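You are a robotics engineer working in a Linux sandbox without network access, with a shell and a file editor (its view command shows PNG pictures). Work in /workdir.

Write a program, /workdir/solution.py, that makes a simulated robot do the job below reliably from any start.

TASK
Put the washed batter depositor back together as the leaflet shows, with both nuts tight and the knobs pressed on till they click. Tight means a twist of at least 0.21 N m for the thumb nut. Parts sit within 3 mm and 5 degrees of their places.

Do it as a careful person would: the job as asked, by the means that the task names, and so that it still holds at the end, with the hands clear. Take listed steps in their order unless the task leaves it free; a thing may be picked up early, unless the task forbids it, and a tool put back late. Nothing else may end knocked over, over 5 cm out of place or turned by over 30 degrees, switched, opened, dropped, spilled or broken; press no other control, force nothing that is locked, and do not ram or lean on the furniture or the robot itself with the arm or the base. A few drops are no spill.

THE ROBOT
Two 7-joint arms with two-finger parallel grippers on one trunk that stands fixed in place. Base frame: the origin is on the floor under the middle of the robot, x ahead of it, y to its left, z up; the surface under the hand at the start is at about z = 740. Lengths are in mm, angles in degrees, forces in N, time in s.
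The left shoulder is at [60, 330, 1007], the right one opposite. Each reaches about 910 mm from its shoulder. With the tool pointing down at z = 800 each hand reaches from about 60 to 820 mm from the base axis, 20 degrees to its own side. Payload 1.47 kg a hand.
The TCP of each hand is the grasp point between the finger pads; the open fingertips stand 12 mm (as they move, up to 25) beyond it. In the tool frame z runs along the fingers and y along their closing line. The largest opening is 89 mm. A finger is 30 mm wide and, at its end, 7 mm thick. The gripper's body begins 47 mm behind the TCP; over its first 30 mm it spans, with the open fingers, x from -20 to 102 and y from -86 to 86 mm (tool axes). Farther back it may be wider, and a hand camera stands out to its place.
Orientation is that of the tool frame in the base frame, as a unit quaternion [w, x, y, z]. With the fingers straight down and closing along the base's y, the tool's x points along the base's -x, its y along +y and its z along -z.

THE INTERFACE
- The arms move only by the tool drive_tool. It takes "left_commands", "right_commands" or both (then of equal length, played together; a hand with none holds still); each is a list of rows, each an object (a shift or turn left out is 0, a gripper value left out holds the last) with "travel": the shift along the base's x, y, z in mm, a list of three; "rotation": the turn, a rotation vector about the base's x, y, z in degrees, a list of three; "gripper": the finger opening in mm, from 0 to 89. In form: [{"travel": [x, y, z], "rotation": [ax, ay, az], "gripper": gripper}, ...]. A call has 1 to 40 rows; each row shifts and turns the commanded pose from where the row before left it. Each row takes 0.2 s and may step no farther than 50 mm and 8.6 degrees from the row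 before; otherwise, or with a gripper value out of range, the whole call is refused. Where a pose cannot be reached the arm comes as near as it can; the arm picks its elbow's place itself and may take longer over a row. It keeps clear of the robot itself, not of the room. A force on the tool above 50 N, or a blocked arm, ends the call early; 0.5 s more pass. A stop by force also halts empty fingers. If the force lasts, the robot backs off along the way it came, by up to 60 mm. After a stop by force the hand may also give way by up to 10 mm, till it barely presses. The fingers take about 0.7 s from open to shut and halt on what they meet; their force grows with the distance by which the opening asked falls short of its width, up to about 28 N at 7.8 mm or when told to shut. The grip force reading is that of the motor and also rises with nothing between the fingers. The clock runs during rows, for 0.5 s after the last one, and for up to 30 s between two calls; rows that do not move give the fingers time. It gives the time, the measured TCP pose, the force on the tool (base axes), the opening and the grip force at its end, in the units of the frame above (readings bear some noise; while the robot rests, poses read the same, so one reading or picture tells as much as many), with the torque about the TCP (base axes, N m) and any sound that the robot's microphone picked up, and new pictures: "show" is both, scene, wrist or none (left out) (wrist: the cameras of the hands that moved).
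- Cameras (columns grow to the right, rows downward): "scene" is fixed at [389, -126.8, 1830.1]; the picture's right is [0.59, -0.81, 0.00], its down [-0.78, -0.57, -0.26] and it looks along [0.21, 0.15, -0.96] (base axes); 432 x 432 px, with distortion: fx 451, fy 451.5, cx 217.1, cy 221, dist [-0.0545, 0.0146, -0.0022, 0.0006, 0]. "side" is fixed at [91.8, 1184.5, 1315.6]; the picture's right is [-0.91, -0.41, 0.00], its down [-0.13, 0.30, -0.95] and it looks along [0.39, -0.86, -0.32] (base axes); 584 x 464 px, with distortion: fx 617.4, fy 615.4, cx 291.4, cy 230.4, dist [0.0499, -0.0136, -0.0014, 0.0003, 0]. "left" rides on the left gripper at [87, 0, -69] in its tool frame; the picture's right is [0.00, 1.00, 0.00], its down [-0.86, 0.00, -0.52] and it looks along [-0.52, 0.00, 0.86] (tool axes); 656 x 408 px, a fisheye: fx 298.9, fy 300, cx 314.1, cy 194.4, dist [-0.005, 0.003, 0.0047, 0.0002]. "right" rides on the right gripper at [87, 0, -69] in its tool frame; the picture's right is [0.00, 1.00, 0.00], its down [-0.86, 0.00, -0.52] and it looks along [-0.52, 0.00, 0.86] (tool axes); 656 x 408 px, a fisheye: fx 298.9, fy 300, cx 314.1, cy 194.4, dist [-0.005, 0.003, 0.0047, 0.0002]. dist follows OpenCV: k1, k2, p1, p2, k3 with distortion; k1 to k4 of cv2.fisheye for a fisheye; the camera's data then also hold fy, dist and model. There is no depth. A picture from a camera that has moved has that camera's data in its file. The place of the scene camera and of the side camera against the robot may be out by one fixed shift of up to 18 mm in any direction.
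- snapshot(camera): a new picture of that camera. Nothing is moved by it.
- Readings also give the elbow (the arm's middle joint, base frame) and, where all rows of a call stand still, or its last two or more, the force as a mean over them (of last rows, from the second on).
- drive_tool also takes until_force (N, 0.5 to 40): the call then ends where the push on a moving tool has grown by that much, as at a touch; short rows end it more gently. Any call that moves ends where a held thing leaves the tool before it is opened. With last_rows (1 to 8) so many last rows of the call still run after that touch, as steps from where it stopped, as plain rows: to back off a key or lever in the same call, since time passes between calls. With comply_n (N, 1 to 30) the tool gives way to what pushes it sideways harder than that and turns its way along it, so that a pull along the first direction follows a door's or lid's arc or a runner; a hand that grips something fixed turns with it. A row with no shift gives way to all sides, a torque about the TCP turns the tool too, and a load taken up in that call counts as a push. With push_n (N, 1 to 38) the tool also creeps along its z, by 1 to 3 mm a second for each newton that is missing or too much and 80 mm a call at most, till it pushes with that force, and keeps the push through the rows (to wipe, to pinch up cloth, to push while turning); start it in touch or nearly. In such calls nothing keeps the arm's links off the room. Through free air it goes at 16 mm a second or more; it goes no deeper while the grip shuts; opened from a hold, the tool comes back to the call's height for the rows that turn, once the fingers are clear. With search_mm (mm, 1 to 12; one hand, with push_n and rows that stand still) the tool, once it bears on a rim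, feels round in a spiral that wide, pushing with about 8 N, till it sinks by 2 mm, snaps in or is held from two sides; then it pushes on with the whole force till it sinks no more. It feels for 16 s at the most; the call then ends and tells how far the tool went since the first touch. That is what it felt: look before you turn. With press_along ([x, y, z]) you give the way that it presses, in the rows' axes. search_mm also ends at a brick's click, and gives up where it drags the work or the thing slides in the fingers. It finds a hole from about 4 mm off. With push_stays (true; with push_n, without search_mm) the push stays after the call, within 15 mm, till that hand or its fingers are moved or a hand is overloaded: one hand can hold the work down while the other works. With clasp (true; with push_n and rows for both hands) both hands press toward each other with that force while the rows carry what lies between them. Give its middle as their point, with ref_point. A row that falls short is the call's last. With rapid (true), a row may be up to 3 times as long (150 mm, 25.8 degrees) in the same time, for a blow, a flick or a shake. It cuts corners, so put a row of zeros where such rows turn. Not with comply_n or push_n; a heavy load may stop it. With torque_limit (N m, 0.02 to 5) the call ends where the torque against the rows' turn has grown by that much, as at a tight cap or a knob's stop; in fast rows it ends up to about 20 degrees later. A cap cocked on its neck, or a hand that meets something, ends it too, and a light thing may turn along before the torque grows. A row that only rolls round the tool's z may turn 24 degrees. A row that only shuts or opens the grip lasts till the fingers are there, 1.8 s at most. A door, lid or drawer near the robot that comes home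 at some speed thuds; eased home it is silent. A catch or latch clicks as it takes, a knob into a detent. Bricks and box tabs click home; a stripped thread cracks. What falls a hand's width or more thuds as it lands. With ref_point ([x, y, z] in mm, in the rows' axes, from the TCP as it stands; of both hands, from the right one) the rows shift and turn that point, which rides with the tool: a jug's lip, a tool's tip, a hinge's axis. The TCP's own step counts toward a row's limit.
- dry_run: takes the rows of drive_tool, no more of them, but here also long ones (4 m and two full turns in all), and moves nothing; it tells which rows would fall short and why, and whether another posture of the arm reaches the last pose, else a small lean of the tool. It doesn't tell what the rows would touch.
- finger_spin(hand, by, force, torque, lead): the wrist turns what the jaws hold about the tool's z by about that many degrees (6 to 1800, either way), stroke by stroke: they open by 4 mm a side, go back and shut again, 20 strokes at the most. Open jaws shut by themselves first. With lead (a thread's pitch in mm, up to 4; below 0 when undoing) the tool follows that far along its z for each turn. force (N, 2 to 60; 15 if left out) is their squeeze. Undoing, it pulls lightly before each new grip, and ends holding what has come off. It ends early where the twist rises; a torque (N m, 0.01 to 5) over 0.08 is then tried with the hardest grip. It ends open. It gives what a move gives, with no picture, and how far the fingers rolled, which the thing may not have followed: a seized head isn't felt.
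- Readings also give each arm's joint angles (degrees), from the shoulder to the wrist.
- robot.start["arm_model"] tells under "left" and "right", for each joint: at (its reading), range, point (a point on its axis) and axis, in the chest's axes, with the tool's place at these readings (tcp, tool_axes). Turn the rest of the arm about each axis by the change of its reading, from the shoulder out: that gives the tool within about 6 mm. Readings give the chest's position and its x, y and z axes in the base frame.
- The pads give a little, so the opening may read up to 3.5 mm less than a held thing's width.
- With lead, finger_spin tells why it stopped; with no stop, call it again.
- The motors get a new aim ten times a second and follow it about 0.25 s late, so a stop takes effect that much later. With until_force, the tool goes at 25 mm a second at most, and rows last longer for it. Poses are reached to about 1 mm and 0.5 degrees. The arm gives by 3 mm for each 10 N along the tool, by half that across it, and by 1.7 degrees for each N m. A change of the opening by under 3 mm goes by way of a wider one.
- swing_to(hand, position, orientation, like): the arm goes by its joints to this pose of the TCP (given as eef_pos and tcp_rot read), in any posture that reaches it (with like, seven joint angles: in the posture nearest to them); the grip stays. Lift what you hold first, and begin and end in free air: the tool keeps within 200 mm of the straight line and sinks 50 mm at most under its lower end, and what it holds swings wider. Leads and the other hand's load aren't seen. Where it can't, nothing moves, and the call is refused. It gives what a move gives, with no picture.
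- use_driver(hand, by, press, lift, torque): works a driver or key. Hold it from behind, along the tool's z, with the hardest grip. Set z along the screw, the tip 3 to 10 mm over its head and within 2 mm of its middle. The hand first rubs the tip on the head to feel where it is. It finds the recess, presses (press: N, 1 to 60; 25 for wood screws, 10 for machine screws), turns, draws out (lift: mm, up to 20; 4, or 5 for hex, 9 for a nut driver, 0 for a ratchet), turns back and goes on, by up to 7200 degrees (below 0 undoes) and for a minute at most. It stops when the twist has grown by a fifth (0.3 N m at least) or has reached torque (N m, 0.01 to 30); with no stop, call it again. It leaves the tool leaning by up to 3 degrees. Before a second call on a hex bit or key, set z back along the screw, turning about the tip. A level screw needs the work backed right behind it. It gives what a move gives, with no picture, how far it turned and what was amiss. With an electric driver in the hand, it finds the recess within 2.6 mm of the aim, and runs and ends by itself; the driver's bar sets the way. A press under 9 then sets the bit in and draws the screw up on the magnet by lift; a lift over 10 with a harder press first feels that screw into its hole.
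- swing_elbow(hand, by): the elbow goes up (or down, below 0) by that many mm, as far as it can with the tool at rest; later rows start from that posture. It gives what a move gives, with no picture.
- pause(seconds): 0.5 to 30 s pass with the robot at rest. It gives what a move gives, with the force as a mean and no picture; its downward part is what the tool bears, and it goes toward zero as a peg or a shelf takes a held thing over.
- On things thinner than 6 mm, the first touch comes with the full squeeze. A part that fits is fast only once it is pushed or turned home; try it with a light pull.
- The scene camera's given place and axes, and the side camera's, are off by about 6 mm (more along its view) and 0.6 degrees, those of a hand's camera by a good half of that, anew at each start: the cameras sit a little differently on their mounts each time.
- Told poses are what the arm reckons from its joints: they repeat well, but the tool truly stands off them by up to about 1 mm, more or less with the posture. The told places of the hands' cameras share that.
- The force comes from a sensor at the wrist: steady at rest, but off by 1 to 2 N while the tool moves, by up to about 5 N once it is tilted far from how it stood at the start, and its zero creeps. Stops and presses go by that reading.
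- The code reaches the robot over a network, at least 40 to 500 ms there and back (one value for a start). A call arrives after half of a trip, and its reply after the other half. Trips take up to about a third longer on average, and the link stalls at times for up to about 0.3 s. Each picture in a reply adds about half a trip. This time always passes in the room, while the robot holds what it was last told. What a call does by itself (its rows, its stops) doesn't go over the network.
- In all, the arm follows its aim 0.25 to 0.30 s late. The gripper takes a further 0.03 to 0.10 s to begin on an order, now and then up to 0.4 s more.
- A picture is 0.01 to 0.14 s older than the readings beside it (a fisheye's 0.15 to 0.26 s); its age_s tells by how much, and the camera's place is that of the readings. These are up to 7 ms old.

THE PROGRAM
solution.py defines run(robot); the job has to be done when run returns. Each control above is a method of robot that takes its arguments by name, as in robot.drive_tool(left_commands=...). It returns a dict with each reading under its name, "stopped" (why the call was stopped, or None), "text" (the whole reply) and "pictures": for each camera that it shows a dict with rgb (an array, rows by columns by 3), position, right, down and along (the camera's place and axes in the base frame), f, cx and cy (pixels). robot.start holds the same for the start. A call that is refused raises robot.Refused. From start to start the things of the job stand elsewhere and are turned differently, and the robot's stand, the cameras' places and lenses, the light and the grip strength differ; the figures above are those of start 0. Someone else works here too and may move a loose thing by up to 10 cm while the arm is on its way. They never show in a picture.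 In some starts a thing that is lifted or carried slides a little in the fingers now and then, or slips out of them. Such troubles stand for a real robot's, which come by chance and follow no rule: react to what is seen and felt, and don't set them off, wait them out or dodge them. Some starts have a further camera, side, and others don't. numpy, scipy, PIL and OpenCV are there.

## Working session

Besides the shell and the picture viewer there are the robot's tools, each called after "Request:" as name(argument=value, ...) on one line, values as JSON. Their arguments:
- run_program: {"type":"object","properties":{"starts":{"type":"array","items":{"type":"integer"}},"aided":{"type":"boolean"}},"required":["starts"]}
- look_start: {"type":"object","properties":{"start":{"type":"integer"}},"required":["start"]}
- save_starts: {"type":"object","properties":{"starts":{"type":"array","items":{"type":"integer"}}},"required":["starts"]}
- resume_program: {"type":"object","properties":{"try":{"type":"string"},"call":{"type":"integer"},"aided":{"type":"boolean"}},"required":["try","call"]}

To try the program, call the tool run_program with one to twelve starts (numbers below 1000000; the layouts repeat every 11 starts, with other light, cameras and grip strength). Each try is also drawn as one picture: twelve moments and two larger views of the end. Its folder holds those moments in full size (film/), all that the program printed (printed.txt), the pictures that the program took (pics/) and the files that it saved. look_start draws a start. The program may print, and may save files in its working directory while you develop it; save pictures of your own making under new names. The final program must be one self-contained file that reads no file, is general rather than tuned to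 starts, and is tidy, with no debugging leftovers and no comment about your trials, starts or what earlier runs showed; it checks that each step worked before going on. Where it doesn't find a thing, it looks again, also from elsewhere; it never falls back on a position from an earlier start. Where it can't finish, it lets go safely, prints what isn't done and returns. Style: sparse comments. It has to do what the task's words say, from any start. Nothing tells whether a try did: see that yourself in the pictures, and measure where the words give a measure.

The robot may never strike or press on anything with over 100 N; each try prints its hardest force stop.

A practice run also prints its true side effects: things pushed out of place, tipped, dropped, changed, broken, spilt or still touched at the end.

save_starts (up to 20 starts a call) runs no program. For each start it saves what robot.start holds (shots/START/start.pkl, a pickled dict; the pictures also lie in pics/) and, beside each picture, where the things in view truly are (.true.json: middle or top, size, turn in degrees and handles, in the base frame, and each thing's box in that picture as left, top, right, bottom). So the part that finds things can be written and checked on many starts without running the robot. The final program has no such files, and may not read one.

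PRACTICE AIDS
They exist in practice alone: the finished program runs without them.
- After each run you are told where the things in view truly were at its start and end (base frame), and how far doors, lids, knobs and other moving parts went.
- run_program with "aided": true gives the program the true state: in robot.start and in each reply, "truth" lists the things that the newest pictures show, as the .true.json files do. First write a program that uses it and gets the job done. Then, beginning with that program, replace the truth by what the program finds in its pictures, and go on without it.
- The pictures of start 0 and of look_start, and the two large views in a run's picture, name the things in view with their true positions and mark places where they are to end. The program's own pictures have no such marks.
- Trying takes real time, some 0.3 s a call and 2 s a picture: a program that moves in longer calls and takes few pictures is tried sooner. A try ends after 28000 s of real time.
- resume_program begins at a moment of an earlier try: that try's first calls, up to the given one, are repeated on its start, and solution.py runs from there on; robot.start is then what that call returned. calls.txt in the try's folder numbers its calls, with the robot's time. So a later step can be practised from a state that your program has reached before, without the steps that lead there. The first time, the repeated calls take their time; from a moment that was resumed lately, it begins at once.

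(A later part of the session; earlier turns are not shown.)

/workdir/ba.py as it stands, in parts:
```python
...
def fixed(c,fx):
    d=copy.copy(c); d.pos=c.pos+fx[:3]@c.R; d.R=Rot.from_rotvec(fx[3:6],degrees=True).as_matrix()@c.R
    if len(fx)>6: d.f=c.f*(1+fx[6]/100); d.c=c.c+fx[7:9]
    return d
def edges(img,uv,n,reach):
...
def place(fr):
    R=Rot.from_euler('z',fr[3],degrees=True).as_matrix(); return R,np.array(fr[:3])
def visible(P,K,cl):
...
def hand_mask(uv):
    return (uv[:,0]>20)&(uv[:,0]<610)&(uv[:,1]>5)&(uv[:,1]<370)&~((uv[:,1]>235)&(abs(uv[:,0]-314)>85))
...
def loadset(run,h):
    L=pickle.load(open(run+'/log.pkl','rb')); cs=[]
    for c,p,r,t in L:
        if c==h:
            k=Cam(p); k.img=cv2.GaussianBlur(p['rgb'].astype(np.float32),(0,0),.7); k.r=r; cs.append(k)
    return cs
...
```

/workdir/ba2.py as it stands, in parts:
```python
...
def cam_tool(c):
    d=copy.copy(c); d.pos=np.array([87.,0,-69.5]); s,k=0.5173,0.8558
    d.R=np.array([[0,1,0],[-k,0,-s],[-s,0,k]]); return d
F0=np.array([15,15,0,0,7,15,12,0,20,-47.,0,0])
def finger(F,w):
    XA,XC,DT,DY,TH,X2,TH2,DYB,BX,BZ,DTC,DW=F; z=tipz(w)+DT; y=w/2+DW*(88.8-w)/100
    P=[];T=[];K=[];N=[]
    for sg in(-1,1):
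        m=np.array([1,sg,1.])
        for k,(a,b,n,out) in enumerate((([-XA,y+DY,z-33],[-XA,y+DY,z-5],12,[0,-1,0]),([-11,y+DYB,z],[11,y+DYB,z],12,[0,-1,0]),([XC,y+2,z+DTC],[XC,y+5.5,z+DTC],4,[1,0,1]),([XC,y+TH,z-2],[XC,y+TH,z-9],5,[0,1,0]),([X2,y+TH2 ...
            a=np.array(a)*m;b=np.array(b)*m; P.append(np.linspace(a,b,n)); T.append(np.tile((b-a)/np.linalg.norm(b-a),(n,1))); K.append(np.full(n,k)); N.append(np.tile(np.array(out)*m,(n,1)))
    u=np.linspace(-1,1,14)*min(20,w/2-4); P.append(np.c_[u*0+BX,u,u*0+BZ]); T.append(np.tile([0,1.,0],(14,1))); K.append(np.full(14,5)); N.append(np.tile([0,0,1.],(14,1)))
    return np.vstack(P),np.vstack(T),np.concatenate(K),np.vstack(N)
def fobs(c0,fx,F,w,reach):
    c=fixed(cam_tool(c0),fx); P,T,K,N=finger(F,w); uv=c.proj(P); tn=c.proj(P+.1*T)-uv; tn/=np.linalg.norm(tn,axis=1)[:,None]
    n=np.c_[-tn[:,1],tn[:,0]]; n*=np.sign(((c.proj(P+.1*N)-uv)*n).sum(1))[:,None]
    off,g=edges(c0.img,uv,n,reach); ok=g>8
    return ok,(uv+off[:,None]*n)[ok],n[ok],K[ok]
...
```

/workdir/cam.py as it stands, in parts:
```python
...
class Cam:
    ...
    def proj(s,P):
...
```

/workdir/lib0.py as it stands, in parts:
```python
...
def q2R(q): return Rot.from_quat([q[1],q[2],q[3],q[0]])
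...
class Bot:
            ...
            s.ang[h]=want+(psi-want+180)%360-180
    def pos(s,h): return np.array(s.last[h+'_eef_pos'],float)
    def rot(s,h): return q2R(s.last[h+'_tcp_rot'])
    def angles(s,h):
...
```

Request:
run_program(starts=[1,3,7,0,6], aided=true)

```text
start 1: the program ran to its end; ended at 99 s after 70 calls; force stops 0; side effects: none; picture: runs/007_start1/film.png
truly, at the start (base frame, mm): nozzle middle [736.0, 509.0, 762.0], turned -55.0 degrees; seal ring middle [422.0, 70.0, 743.0], turned -41.0 degrees; barrel middle [808.0, 253.0, 772.0], turned -72.0 degrees; piston middle [514.0, 345.0, 792.0], turned -22.0 degrees; nozzle middle [557.0, 172.0, 762.0], turned -91.0 degrees; seal ring middle [614.0, 169.0, 743.0], turned 118.0 degrees; barrel middle [595.0, 559.0, 772.0], turned 148.0 degrees; piston middle [601.0, 452.0, 792.0], turned 102.0 degrees; nozzle middle [572.0, 243.0, 762.0], turned 39.0 degrees; seal ring middle [576.0, 288.0, 743.0], turned -164.0 degrees; barrel middle [449.0, 294.0, 772.0], turned 9.0 degrees; piston middle [445.0, 500.0, 792.0], turned -28.0 degrees; clamp plate middle [678.0, -142.0, 760.0], turned 0.0 degrees; push bar middle [660.0, -212.0, 760.0], turned 6.0 degrees; knob middle [593.0, 104.0, 750.0], turned -117.0 degrees; knob middle [542.0, -7.0, 750.0], turned -172.0 degrees
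truly, at the end (base frame, mm): nozzle middle [736.0, 509.0, 762.0], turned -55.0 degrees; seal ring middle [422.0, 70.0, 743.0], turned -41.0 degrees; barrel middle [808.0, 253.0, 772.0], turned -72.0 degrees; piston middle [514.0, 345.0, 792.0], turned -22.0 degrees; nozzle middle [557.0, 172.0, 762.0], turned -91.0 degrees; seal ring middle [614.0, 169.0, 743.0], turned 118.0 degrees; barrel middle [595.0, 559.0, 772.0], turned 148.0 degrees; piston middle [601.0, 452.0, 792.0], turned 102.0 degrees; nozzle middle [572.0, 243.0, 762.0], turned 39.0 degrees; seal ring middle [576.0, 288.0, 743.0], turned -164.0 degrees; barrel middle [449.0, 294.0, 772.0], turned 9.0 degrees; piston middle [445.0, 500.0, 792.0], turned -28.0 degrees; clamp plate middle [678.0, -142.0, 760.0], turned 0.0 degrees; push bar middle [660.0, -212.0, 760.0], turned 6.0 degrees; knob middle [593.0, 104.0, 750.0], turned -117.0 degrees; knob middle [542.0, -7.0, 750.0], turned -172.0 degrees

start 3: the program ran to its end; ended at 104 s after 70 calls; force stops 0; side effects: none; picture: runs/007_start3/film.png
truly, at the start (base frame, mm): nozzle middle [578.0, -95.0, 768.0], turned 97.0 degrees; seal ring middle [513.0, -103.0, 743.0], turned 115.0 degrees; barrel middle [683.0, 338.0, 772.0], turned 109.0 degrees; piston middle [417.0, -39.0, 792.0], turned -129.0 degrees; nozzle middle [795.0, 53.0, 762.0], turned -32.0 degrees; seal ring middle [508.0, -405.0, 743.0], turned 140.0 degrees; barrel middle [620.0, 202.0, 772.0], turned 176.0 degrees; piston middle [402.0, 183.0, 792.0], turned 89.0 degrees; nozzle middle [747.0, 218.0, 762.0], turned 160.0 degrees; seal ring middle [593.0, -101.0, 743.0], turned 180.0 degrees; barrel middle [475.0, 115.0, 772.0], turned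 138.0 degrees; piston middle [860.0, 248.0, 792.0], turned 113.0 degrees; clamp plate middle [678.0, -392.0, 760.0], turned 0.0 degrees; push bar middle [654.0, -462.0, 760.0], turned 7.0 degrees; knob middle [568.0, 13.0, 750.0], turned -173.0 degrees; knob middle [588.0, -316.0, 750.0], turned -19.0 degrees
truly, at the end (base frame, mm): nozzle middle [578.0, -95.0, 768.0], turned 97.0 degrees; seal ring middle [513.0, -103.0, 743.0], turned 115.0 degrees; barrel middle [683.0, 338.0, 772.0], turned 109.0 degrees; piston middle [417.0, -39.0, 792.0], turned -129.0 degrees; nozzle middle [795.0, 53.0, 762.0], turned -32.0 degrees; seal ring middle [508.0, -405.0, 743.0], turned 140.0 degrees; barrel middle [620.0, 202.0, 772.0], turned 176.0 degrees; piston middle [402.0, 183.0, 792.0], turned 89.0 degrees; nozzle middle [747.0, 218.0, 762.0], turned 160.0 degrees; seal ring middle [593.0, -101.0, 743.0], turned 180.0 degrees; barrel middle [475.0, 115.0, 772.0], turned 138.0 degrees; piston middle [860.0, 248.0, 792.0], turned 113.0 degrees; clamp plate middle [678.0, -392.0, 760.0], turned 0.0 degrees; push bar middle [654.0, -462.0, 760.0], turned 7.0 degrees; knob middle [568.0, 13.0, 750.0], turned -173.0 degrees; knob middle [588.0, -316.0, 750.0], turned -19.0 degrees

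start 7: the program ran to its end; ended at 102 s after 70 calls; force stops 0; side effects: none; picture: runs/007_start7/film.png
truly, at the start (base frame, mm): nozzle middle [454.0, 30.0, 762.0], turned 110.0 degrees; seal ring middle [541.0, -89.0, 743.0], turned 19.0 degrees; barrel middle [520.0, 174.0, 772.0], turned 133.0 degrees; piston middle [564.0, 540.0, 792.0], turned 38.0 degrees; nozzle middle [599.0, 431.0, 762.0], turned 138.0 degrees; seal ring middle [584.0, 56.0, 743.0], turned 72.0 degrees; barrel middle [387.0, 133.0, 772.0], turned 26.0 degrees; piston middle [782.0, 203.0, 792.0], turned 133.0 degrees; nozzle middle [740.0, 74.0, 762.0], turned 152.0 degrees; seal ring middle [438.0, -134.0, 743.0], turned -40.0 degrees; barrel middle [754.0, 396.0, 772.0], turned -92.0 degrees; piston middle [692.0, 368.0, 792.0], turned 172.0 degrees; clamp plate middle [678.0, -192.0, 760.0], turned 0.0 degrees; push bar middle [677.0, -266.0, 760.0], turned -1.0 degrees; knob middle [791.0, -89.0, 750.0], turned -94.0 degrees; knob middle [470.0, -53.0, 750.0], turned -60.0 degrees
truly, at the end (base frame, mm): nozzle middle [454.0, 30.0, 762.0], turned 110.0 degrees; seal ring middle [541.0, -89.0, 743.0], turned 19.0 degrees; barrel middle [520.0, 174.0, 772.0], turned 133.0 degrees; piston middle [564.0, 540.0, 792.0], turned 38.0 degrees; nozzle middle [599.0, 431.0, 762.0], turned 138.0 degrees; seal ring middle [584.0, 56.0, 743.0], turned 72.0 degrees; barrel middle [387.0, 133.0, 772.0], turned 26.0 degrees; piston middle [782.0, 203.0, 792.0], turned 133.0 degrees; nozzle middle [740.0, 74.0, 762.0], turned 152.0 degrees; seal ring middle [438.0, -134.0, 743.0], turned -40.0 degrees; barrel middle [754.0, 396.0, 772.0], turned -92.0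 degrees; piston middle [692.0, 368.0, 792.0], turned 172.0 degrees; clamp plate middle [678.0, -192.0, 760.0], turned 0.0 degrees; push bar middle [677.0, -266.0, 760.0], turned -1.0 degrees; knob middle [791.0, -89.0, 750.0], turned -94.0 degrees; knob middle [470.0, -53.0, 750.0], turned -60.0 degrees

start 0: the program ran to its end; ended at 99 s after 70 calls; force stops 0; side effects: none; picture: runs/007_start0/film.png
truly, at the start (base frame, mm): nozzle middle [584.0, -50.0, 757.0], turned 10.0 degrees; seal ring middle [436.0, 208.0, 743.0], turned -164.0 degrees; barrel middle [502.0, 320.0, 772.0], turned 96.0 degrees; piston middle [505.0, 390.0, 792.0], turned -132.0 degrees; nozzle middle [537.0, 155.0, 762.0], turned 76.0 degrees; seal ring middle [446.0, -207.0, 743.0], turned 72.0 degrees; barrel middle [655.0, 441.0, 772.0], turned 47.0 degrees; piston middle [612.0, 361.0, 792.0], turned 122.0 degrees; nozzle middle [598.0, 49.0, 762.0], turned 139.0 degrees; seal ring middle [589.0, -5.0, 743.0], turned 10.0 degrees; barrel middle [736.0, 363.0, 772.0], turned -138.0 degrees; piston middle [770.0, 143.0, 792.0], turned 53.0 degrees; clamp plate middle [678.0, -242.0, 760.0], turned 0.0 degrees; push bar middle [680.0, -315.0, 760.0], turned 6.0 degrees; knob middle [504.0, -138.0, 750.0], turned 168.0 degrees; knob middle [469.0, 96.0, 750.0], turned -28.0 degrees
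truly, at the end (base frame, mm): nozzle middle [584.0, -50.0, 757.0], turned 10.0 degrees; seal ring middle [436.0, 208.0, 743.0], turned -164.0 degrees; barrel middle [502.0, 320.0, 772.0], turned 96.0 degrees; piston middle [505.0, 390.0, 792.0], turned -132.0 degrees; nozzle middle [537.0, 155.0, 762.0], turned 76.0 degrees; seal ring middle [446.0, -207.0, 743.0], turned 72.0 degrees; barrel middle [655.0, 441.0, 772.0], turned 47.0 degrees; piston middle [612.0, 361.0, 792.0], turned 122.0 degrees; nozzle middle [598.0, 49.0, 762.0], turned 139.0 degrees; seal ring middle [589.0, -5.0, 743.0], turned 10.0 degrees; barrel middle [736.0, 363.0, 772.0], turned -138.0 degrees; piston middle [770.0, 143.0, 792.0], turned 53.0 degrees; clamp plate middle [678.0, -242.0, 760.0], turned 0.0 degrees; push bar middle [680.0, -315.0, 760.0], turned 6.0 degrees; knob middle [504.0, -138.0, 750.0], turned 168.0 degrees; knob middle [469.0, 96.0, 750.0], turned -28.0 degrees

start 6: the program ran to its end; ended at 96 s after 70 calls; force stops 0; side effects: none; picture: runs/007_start6/film.png
truly, at the start (base frame, mm): nozzle middle [476.0, 123.0, 762.0], turned 135.0 degrees; seal ring middle [742.0, -88.0, 743.0], turned 90.0 degrees; barrel middle [775.0, 325.0, 772.0], turned 118.0 degrees; piston middle [695.0, 330.0, 792.0], turned -175.0 degrees; nozzle middle [566.0, -18.0, 762.0], turned 59.0 degrees; seal ring middle [583.0, 288.0, 743.0], turned 72.0 degrees; barrel middle [700.0, 395.0, 772.0], turned 99.0 degrees; piston middle [613.0, 482.0, 792.0], turned 148.0 degrees; nozzle middle [627.0, 360.0, 762.0], turned 111.0 degrees; seal ring middle [516.0, 225.0, 743.0], turned 89.0 degrees; barrel middle [835.0, 187.0, 772.0], turned -159.0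 degrees; piston middle [481.0, 296.0, 792.0], turned 116.0 degrees; clamp plate middle [678.0, -292.0, 760.0], turned 0.0 degrees; push bar middle [678.0, -358.0, 760.0], turned -2.0 degrees; knob middle [778.0, -217.0, 750.0], turned 29.0 degrees; knob middle [828.0, -131.0, 750.0], turned -141.0 degrees
truly, at the end (base frame, mm): nozzle middle [476.0, 123.0, 762.0], turned 135.0 degrees; seal ring middle [742.0, -88.0, 743.0], turned 90.0 degrees; barrel middle [775.0, 325.0, 772.0], turned 118.0 degrees; piston middle [695.0, 330.0, 792.0], turned -175.0 degrees; nozzle middle [566.0, -18.0, 762.0], turned 59.0 degrees; seal ring middle [583.0, 288.0, 743.0], turned 72.0 degrees; barrel middle [700.0, 395.0, 772.0], turned 99.0 degrees; piston middle [613.0, 482.0, 792.0], turned 148.0 degrees; nozzle middle [627.0, 360.0, 762.0], turned 111.0 degrees; seal ring middle [516.0, 225.0, 743.0], turned 89.0 degrees; barrel middle [835.0, 187.0, 772.0], turned -159.0 degrees; piston middle [481.0, 296.0, 792.0], turned 116.0 degrees; clamp plate middle [678.0, -292.0, 760.0], turned 0.0 degrees; push bar middle [678.0, -358.0, 760.0], turned -2.0 degrees; knob middle [778.0, -217.0, 750.0], turned 29.0 degrees; knob middle [828.0, -131.0, 750.0], turned -141.0 degrees
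```

```bash
cd /workdir; sed -n 2,36p runs/007_start0/log.txt | cut -d'N' -f1
```

```text
move [ 520.  -38. 1000.] right 6.7 [520.0, -37.7, 999.6] [ 1.501e+02 -1.000e-01] 
shot right 7.9 [519.9, -38.0, 999.6] [ 1.501e+02 -1.000e-01] 
move [560. -18. 980.] right 10.0 [559.8, -17.5, 980.5] [99.6 10.1] 
shot right 11.2 [559.7, -17.5, 980.7] [99.9 10.2] 
move [620. -18. 980.] right 13.5 [620.1, -19.2, 979.5] [44.9 29.9] 
shot right 14.8 [619.9, -18.7, 979.4] [45.2 30. ] 
move [630.  22. 960.] right 16.7 [630.8, 21.9, 960.5] [-0.2 30.9] 
shot right 17.9 [630.4, 22.3, 960.3] [-0.1 30.7] 
move [640.   2. 950.] right 19.7 [639.3, 1.9, 949.2] [-29.9  10.4] 
shot right 21.0 [639.3, 1.7, 949.4] [-29.9  10.3] 
move [620.   2. 950.] right 23.1 [620.3, 1.2, 950.3] [-80.1  -0.3] 
shot right 24.4 [620.3, 1.3, 950.6] [-80.   -0.3] 
move [640. -68. 930.] right 27.4 [639.1, -67.7, 929.8] [-0.1 20.2] 
shot right 28.7 [639.4, -67.8, 929.9] [-0.2 20.2] 
pause right 29.8 [639.4, -67.8, 929.9] [-0.2 20.2] 
pause right 30.9 [639.4, -67.8, 929.9] [-0.2 20.2] 
move [640. -68. 930.] right 31.7 [640.8, -68.0, 930.0] [-0.2 20.2] 
still right 32.8 [640.7, -68.0, 930.0] [-0.2 20.2] 
move [640. -68. 930.] right 33.6 [639.3, -67.6, 929.9] [ 0.4 19.5] 
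still right 34.6 [639.3, -67.6, 929.9] [ 0.4 19.5] 
move [640. -68. 930.] right 35.5 [640.5, -67.8, 929.8] [-0.2 20.1] 
still right 36.5 [640.5, -68.0, 929.8] [-0.2 20.1] 
+.3x right 37.4 [640.5, -68.0, 929.8] [-0.2 20.1] 
+.3x right 38.2 [640.5, -68.0, 929.8] [-0.2 20.1] 
+.3x right 39.0 [641.2, -68.6, 929.9] [-0.2 20.1] 
+.3x right 39.9 [642.0, -68.2, 929.6] [-0.2 20.1] 
-.3x +.3y right 40.7 [641.9, -68.1, 929.7] [-0.2 20.1] 
-.3x +.3y right 41.5 [641.5, -67.3, 930.0] [-0.2 20.1] 
-.3x +.3y right 42.4 [641.6, -67.3, 930.0] [-0.2 20.1] 
-.3x +.3y right 43.2 [639.9, -67.1, 930.0] [-0.2 20.1] 
move [ 520. -138.  940.] right 45.5 [521.2, -137.5, 940.2] [20.2 28. ] 
shot right 47.5 [521.2, -137.5, 940.2] [20.2 28.1] 
shot right 49.4 [520.1, -138.1, 938.9] [20.2 28.1] 
shot right 51.3 [520.1, -138.1, 938.9] [20.2 28.1] 
move [ 540. -278. 1050.] right 53.1 [541.1, -278.4, 1051.1] [20.   0.1] 
```

```bash
cd /workdir; cat > ba3.py <<'E'
from ba2 import *
import ba,sys
from lib0 import q2R
def model(D):
    LB,WB,ZB,LS,WS,ZS,TS,RH,PH,SU,SV,SZ,SR=D
    return ba.model([LB,WB,ZB,LS,WS,ZS,0,RH,PH,SU,SV,SZ,SR],np.zeros(3))
sets=[];frs=[];lab=[]
for s,yc in((1,122),(3,-128),(7,72),(0,22),(6,-28)):
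    for h in('right','left'):
        sets.append(loadset(f'runs/007_start{s}',h)); frs.append([678,yc,740,0]); lab.append((s,h))
print(np.mean([(c.pos-c.r[h+'_eef_pos'])@q2R(c.r[h+'_tcp_rot']).as_matrix() for cs,(s,h) in zip(sets,lab) for c in cs],0),np.mean([c.R@q2R(c.r[h+'_tcp_rot']).as_matrix() for cs,(s,h) in zip(sets,lab) for c in cs],0)*100)
D0=np.array([150,45,6,138,30,66,8,15.5,62,142,36,8,3.6]); F0=np.array([15,15,0,0,7,15,10.5,0,20,-45.,0,0])
nd=len(D0)+len(F0); NV=7; m=4+6+1+3*NV
x=np.concatenate([D0,F0]+[np.r_[f,np.zeros(m-4)] for f in frs])
# coarse finger offset
for i,(cs,(s,h)) in enumerate(zip(sets,lab)):
    fx=np.zeros(6)
    for reach in (18,10,5):
        O=[(c,c.r[h+'_width'],fobs(c,fx,F0,c.r[h+'_width'],reach)) for c in cs[7:]]
        f=lambda t: np.concatenate([((fixed(cam_tool(c),np.r_[t,0,0,0]).proj(finger(F0,w)[0][ok])-q)*n).sum(1) for c,w,(ok,q,n,K) in O])
        fx[:3]=least_squares(f,fx[:3],loss='cauchy',f_scale=reach/4).x
    x[nd+i*m+4:nd+i*m+7]=fx[:3]
for reach in (10,6,4,3,2,2):
    obs=[];fo=[]
    for i,cs in enumerate(sets):
        p=x[nd+i*m:nd+i*m+m]; R,t=place(p[:4]); h=lab[i][1]
        for j,c0 in enumerate(cs[:NV]):
            c=fixed(c0,p[4:10]); tt=t+p[11+3*j:14+3*j]; cl=(c.pos-tt)@R
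            P,T,K=model(x[:13]); uv=c.proj(P@R.T+tt); tn=c.proj((P+.1*T)@R.T+tt)-uv; tn/=np.linalg.norm(tn,axis=1)[:,None]
            n=np.c_[-tn[:,1],tn[:,0]]; off,g=edges(c0.img,uv,n,reach)
            ok=visible(P,K,cl)&hand_mask(uv)&(g>5)
            if reach>4: ok&=K!=3
            obs.append((i,j,c0,ok,(uv+off[:,None]*n)[ok],n[ok],K[ok]))
        for c0 in cs[7:]: fo.append((i,cam_tool(c0),c0.r[h+'_width'],fobs(c0,p[4:10],x[13:nd],c0.r[h+'_width'],min(reach,4))))
    def res(x,parts=False):
        out=[];P=model(x[:13])[0]
        for i,j,c0,ok,q,n,K in obs:
            p=x[nd+i*m:nd+i*m+m]; R,t=place(p[:4]); c=fixed(c0,p[4:10])
            out.append(((c.proj(P[ok]@R.T+t+p[11+3*j:14+3*j])-q)*n).sum(1))
        for i,c0,w,(ok,q,n,K) in fo:
            p=x[nd+i*m:nd+i*m+m]; out.append(((fixed(c0,p[4:10]).proj(finger(x[13:nd],w)[0][ok])-q)*n).sum(1)+p[10])
        if parts: return out
        out=[np.sign(r)*np.sqrt(fs**2*np.log1p((r/fs)**2)) for r in out]
        w=np.full(nd,.3 if reach<=4 else 30); w[2]=30; w[6]=30
        out.append((x[:nd]-np.r_[D0,F0])*w); X=x[nd:].reshape(-1,m)
        for p in X: out.append(np.r_[p[11:]*3,p[10]*2])
        return np.concatenate(out)
    fs=max(.4,reach/5)
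    r=res(x,True); S=lil_matrix((len(res(x)),len(x)),dtype=int); k=0
    for (i,j,*_),a in zip(obs,r):
        S[k:k+len(a),:13]=1; S[k:k+len(a),nd+i*m:nd+i*m+10]=1; S[k:k+len(a),nd+i*m+11+3*j:nd+i*m+14+3*j]=1; k+=len(a)
    for (i,*_),a in zip(fo,r[len(obs):]):
        S[k:k+len(a),13:nd]=1; S[k:k+len(a),nd+i*m+4:nd+i*m+11]=1; k+=len(a)
    for a in range(nd): S[k,a]=1;k+=1
    for i in range(len(sets)):
        for a in range(3*NV): S[k,nd+i*m+11+a]=1;k+=1
        S[k,nd+i*m+10]=1;k+=1
    from scipy.optimize._numdiff import approx_derivative
    for it in range(5):
        J=approx_derivative(res,x,method='2-point',abs_step=1e-4,sparsity=S.tocsr()); H=(J.T@J).toarray()
        x=x-.8*np.linalg.solve(H+1e-4*np.eye(len(x)),J.T@res(x))
print(dict(zip(names,np.round(x[:13],2).tolist()))); print(dict(zip('XA,XC,DT,DY,TH,X2,TH2,DYB,BX,BZ,DTC,DW'.split(','),np.round(x[13:nd],2).tolist())))
r=res(x,True)
for i,p in enumerate(x[nd:].reshape(-1,m)):
    print(lab[i],p[:4]-frs[i],p[4:11],'arm',p[11:].reshape(-1,3).std(0),'mad %.2f %.2f'%(np.median(abs(np.concatenate(r[i*NV:i*NV+NV]))),np.median(abs(np.concatenate(r[len(obs)+3*i:len(obs)+3*i+3])))))
for k in range(4): print('frame',k,np.median(abs(np.concatenate([a[o[-1]==k] for a,o in zip(r,obs)]))))
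for k in range(6): print('finger',k,[ (np.round(np.median(np.concatenate([a[o[-1][-1]==k] for a,o in list(zip(r[len(obs):],fo))[j::3]])),2),np.round(np.median(abs(np.concatenate([a[o[-1][-1]==k] for a,o in list(zip(r[len(obs):],fo))[j::3]]))),2)) for j in range(3)])
pickle.dump((x,lab,nd,m),open('ba.pkl','wb'))
E
time python3 ba3.py 2>&1 | sed 's/np.float64//g'
```

```text
[ 86.7   -0.1  -69.56] [[ -0.02 100.    -0.01]
 [-85.6   -0.02 -51.7 ]
 [-51.7   -0.    85.6 ]]
{'LB': 150.1, 'WB': 45.07, 'ZB': 6.0, 'LS': 138.13, 'WS': 30.21, 'ZS': 65.09, 'TS': 8.0, 'RH': 15.4, 'PH': 61.98, 'SU': 142.02, 'SV': 35.94, 'SZ': 7.59, 'SR': 3.59}
{'XA': 14.99, 'XC': 15.61, 'DT': -0.76, 'DY': 0.37, 'TH': 7.36, 'X2': 7.61, 'TH2': 14.34, 'DYB': 0.41, 'BX': 38.27, 'BZ': -53.15, 'DTC': -1.15, 'DW': -0.4}
(1, 'right') [-0.31 -0.72  0.89  0.03] [-0.11  0.8   1.09  0.01 -0.11 -0.07  0.15] arm [0.12 0.08 0.13] mad 0.19 0.18
(1, 'left') [-0.2  -1.15  0.1  -0.19] [ 2.88  0.39  1.04  0.31  0.24 -0.04  0.09] arm [0.27 0.26 0.06] mad 0.17 0.17
(3, 'right') [-1.38 -0.97  1.37  0.24] [-0.45  1.9  -2.73  0.15  0.01  0.1  -0.11] arm [0.09 0.22 0.17] mad 0.18 0.15
(3, 'left') [-0.63 -1.65  0.64  0.15] [-1.96  1.21 -2.77 -0.34 -0.13  0.11 -0.05] arm [0.2  0.22 0.21] mad 0.16 0.20
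(7, 'right') [-0.42 -1.84  1.29  0.05] [-0.93 -0.57  6.57  0.05 -0.21 -0.28 -0.06] arm [0.24 0.31 0.13] mad 0.20 0.07
(7, 'left') [ 0.01 -0.04  0.45  0.13] [ 0.75 -3.45  8.04 -0.08  0.45  0.   -0.06] arm [0.19 0.09 0.11] mad 0.17 0.08
(0, 'right') [-0.71 -1.7   2.15 -0.06] [ 1.73 -0.94 -2.86  0.05 -0.16  0.   -0.1 ] arm [0.24 0.15 0.07] mad 0.16 0.24
(0, 'left') [ 0.03 -1.63 -0.05 -0.  ] [ 3.41 -1.12 -4.05  0.45 -0.24  0.15  0.01] arm [0.08 0.15 0.06] mad 0.19 0.25
(6, 'right') [ 0.12 -1.41  1.51  0.11] [ 1.48  1.89 -6.02  0.62 -0.2   0.36  0.1 ] arm [0.08 0.11 0.11] mad 0.18 0.12
(6, 'left') [ 0.51 -2.14  1.25  0.05] [ 1.91  2.27 -1.3  -0.1  -0.1   0.27 -0.27] arm [0.16 0.16 0.05] mad 0.21 0.21
frame 0 0.14919122491455383
frame 1 0.20491069523224323
frame 2 0.1772364542924303
frame 3 0.19124591707159194
finger 0 [((0.05), (0.11)), ((-0.09), (0.11)), ((0.05), (0.12))]
finger 1 [((0.07), (0.39)), ((-0.09), (0.25)), ((0.04), (0.17))]
finger 2 [((0.0), (0.79)), ((-0.0), (0.66)), ((0.07), (0.72))]
finger 3 [((-0.07), (0.12)), ((0.09), (0.13)), ((-0.02), (0.1))]
finger 4 [((-0.05), (0.1)), ((0.12), (0.14)), ((-0.06), (0.12))]
finger 5 [((0.04), (0.18)), ((0.02), (0.19)), ((-0.06), (0.16))]
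real	0m19.864s
user	0m19.350s
sys	0m0.467s
```

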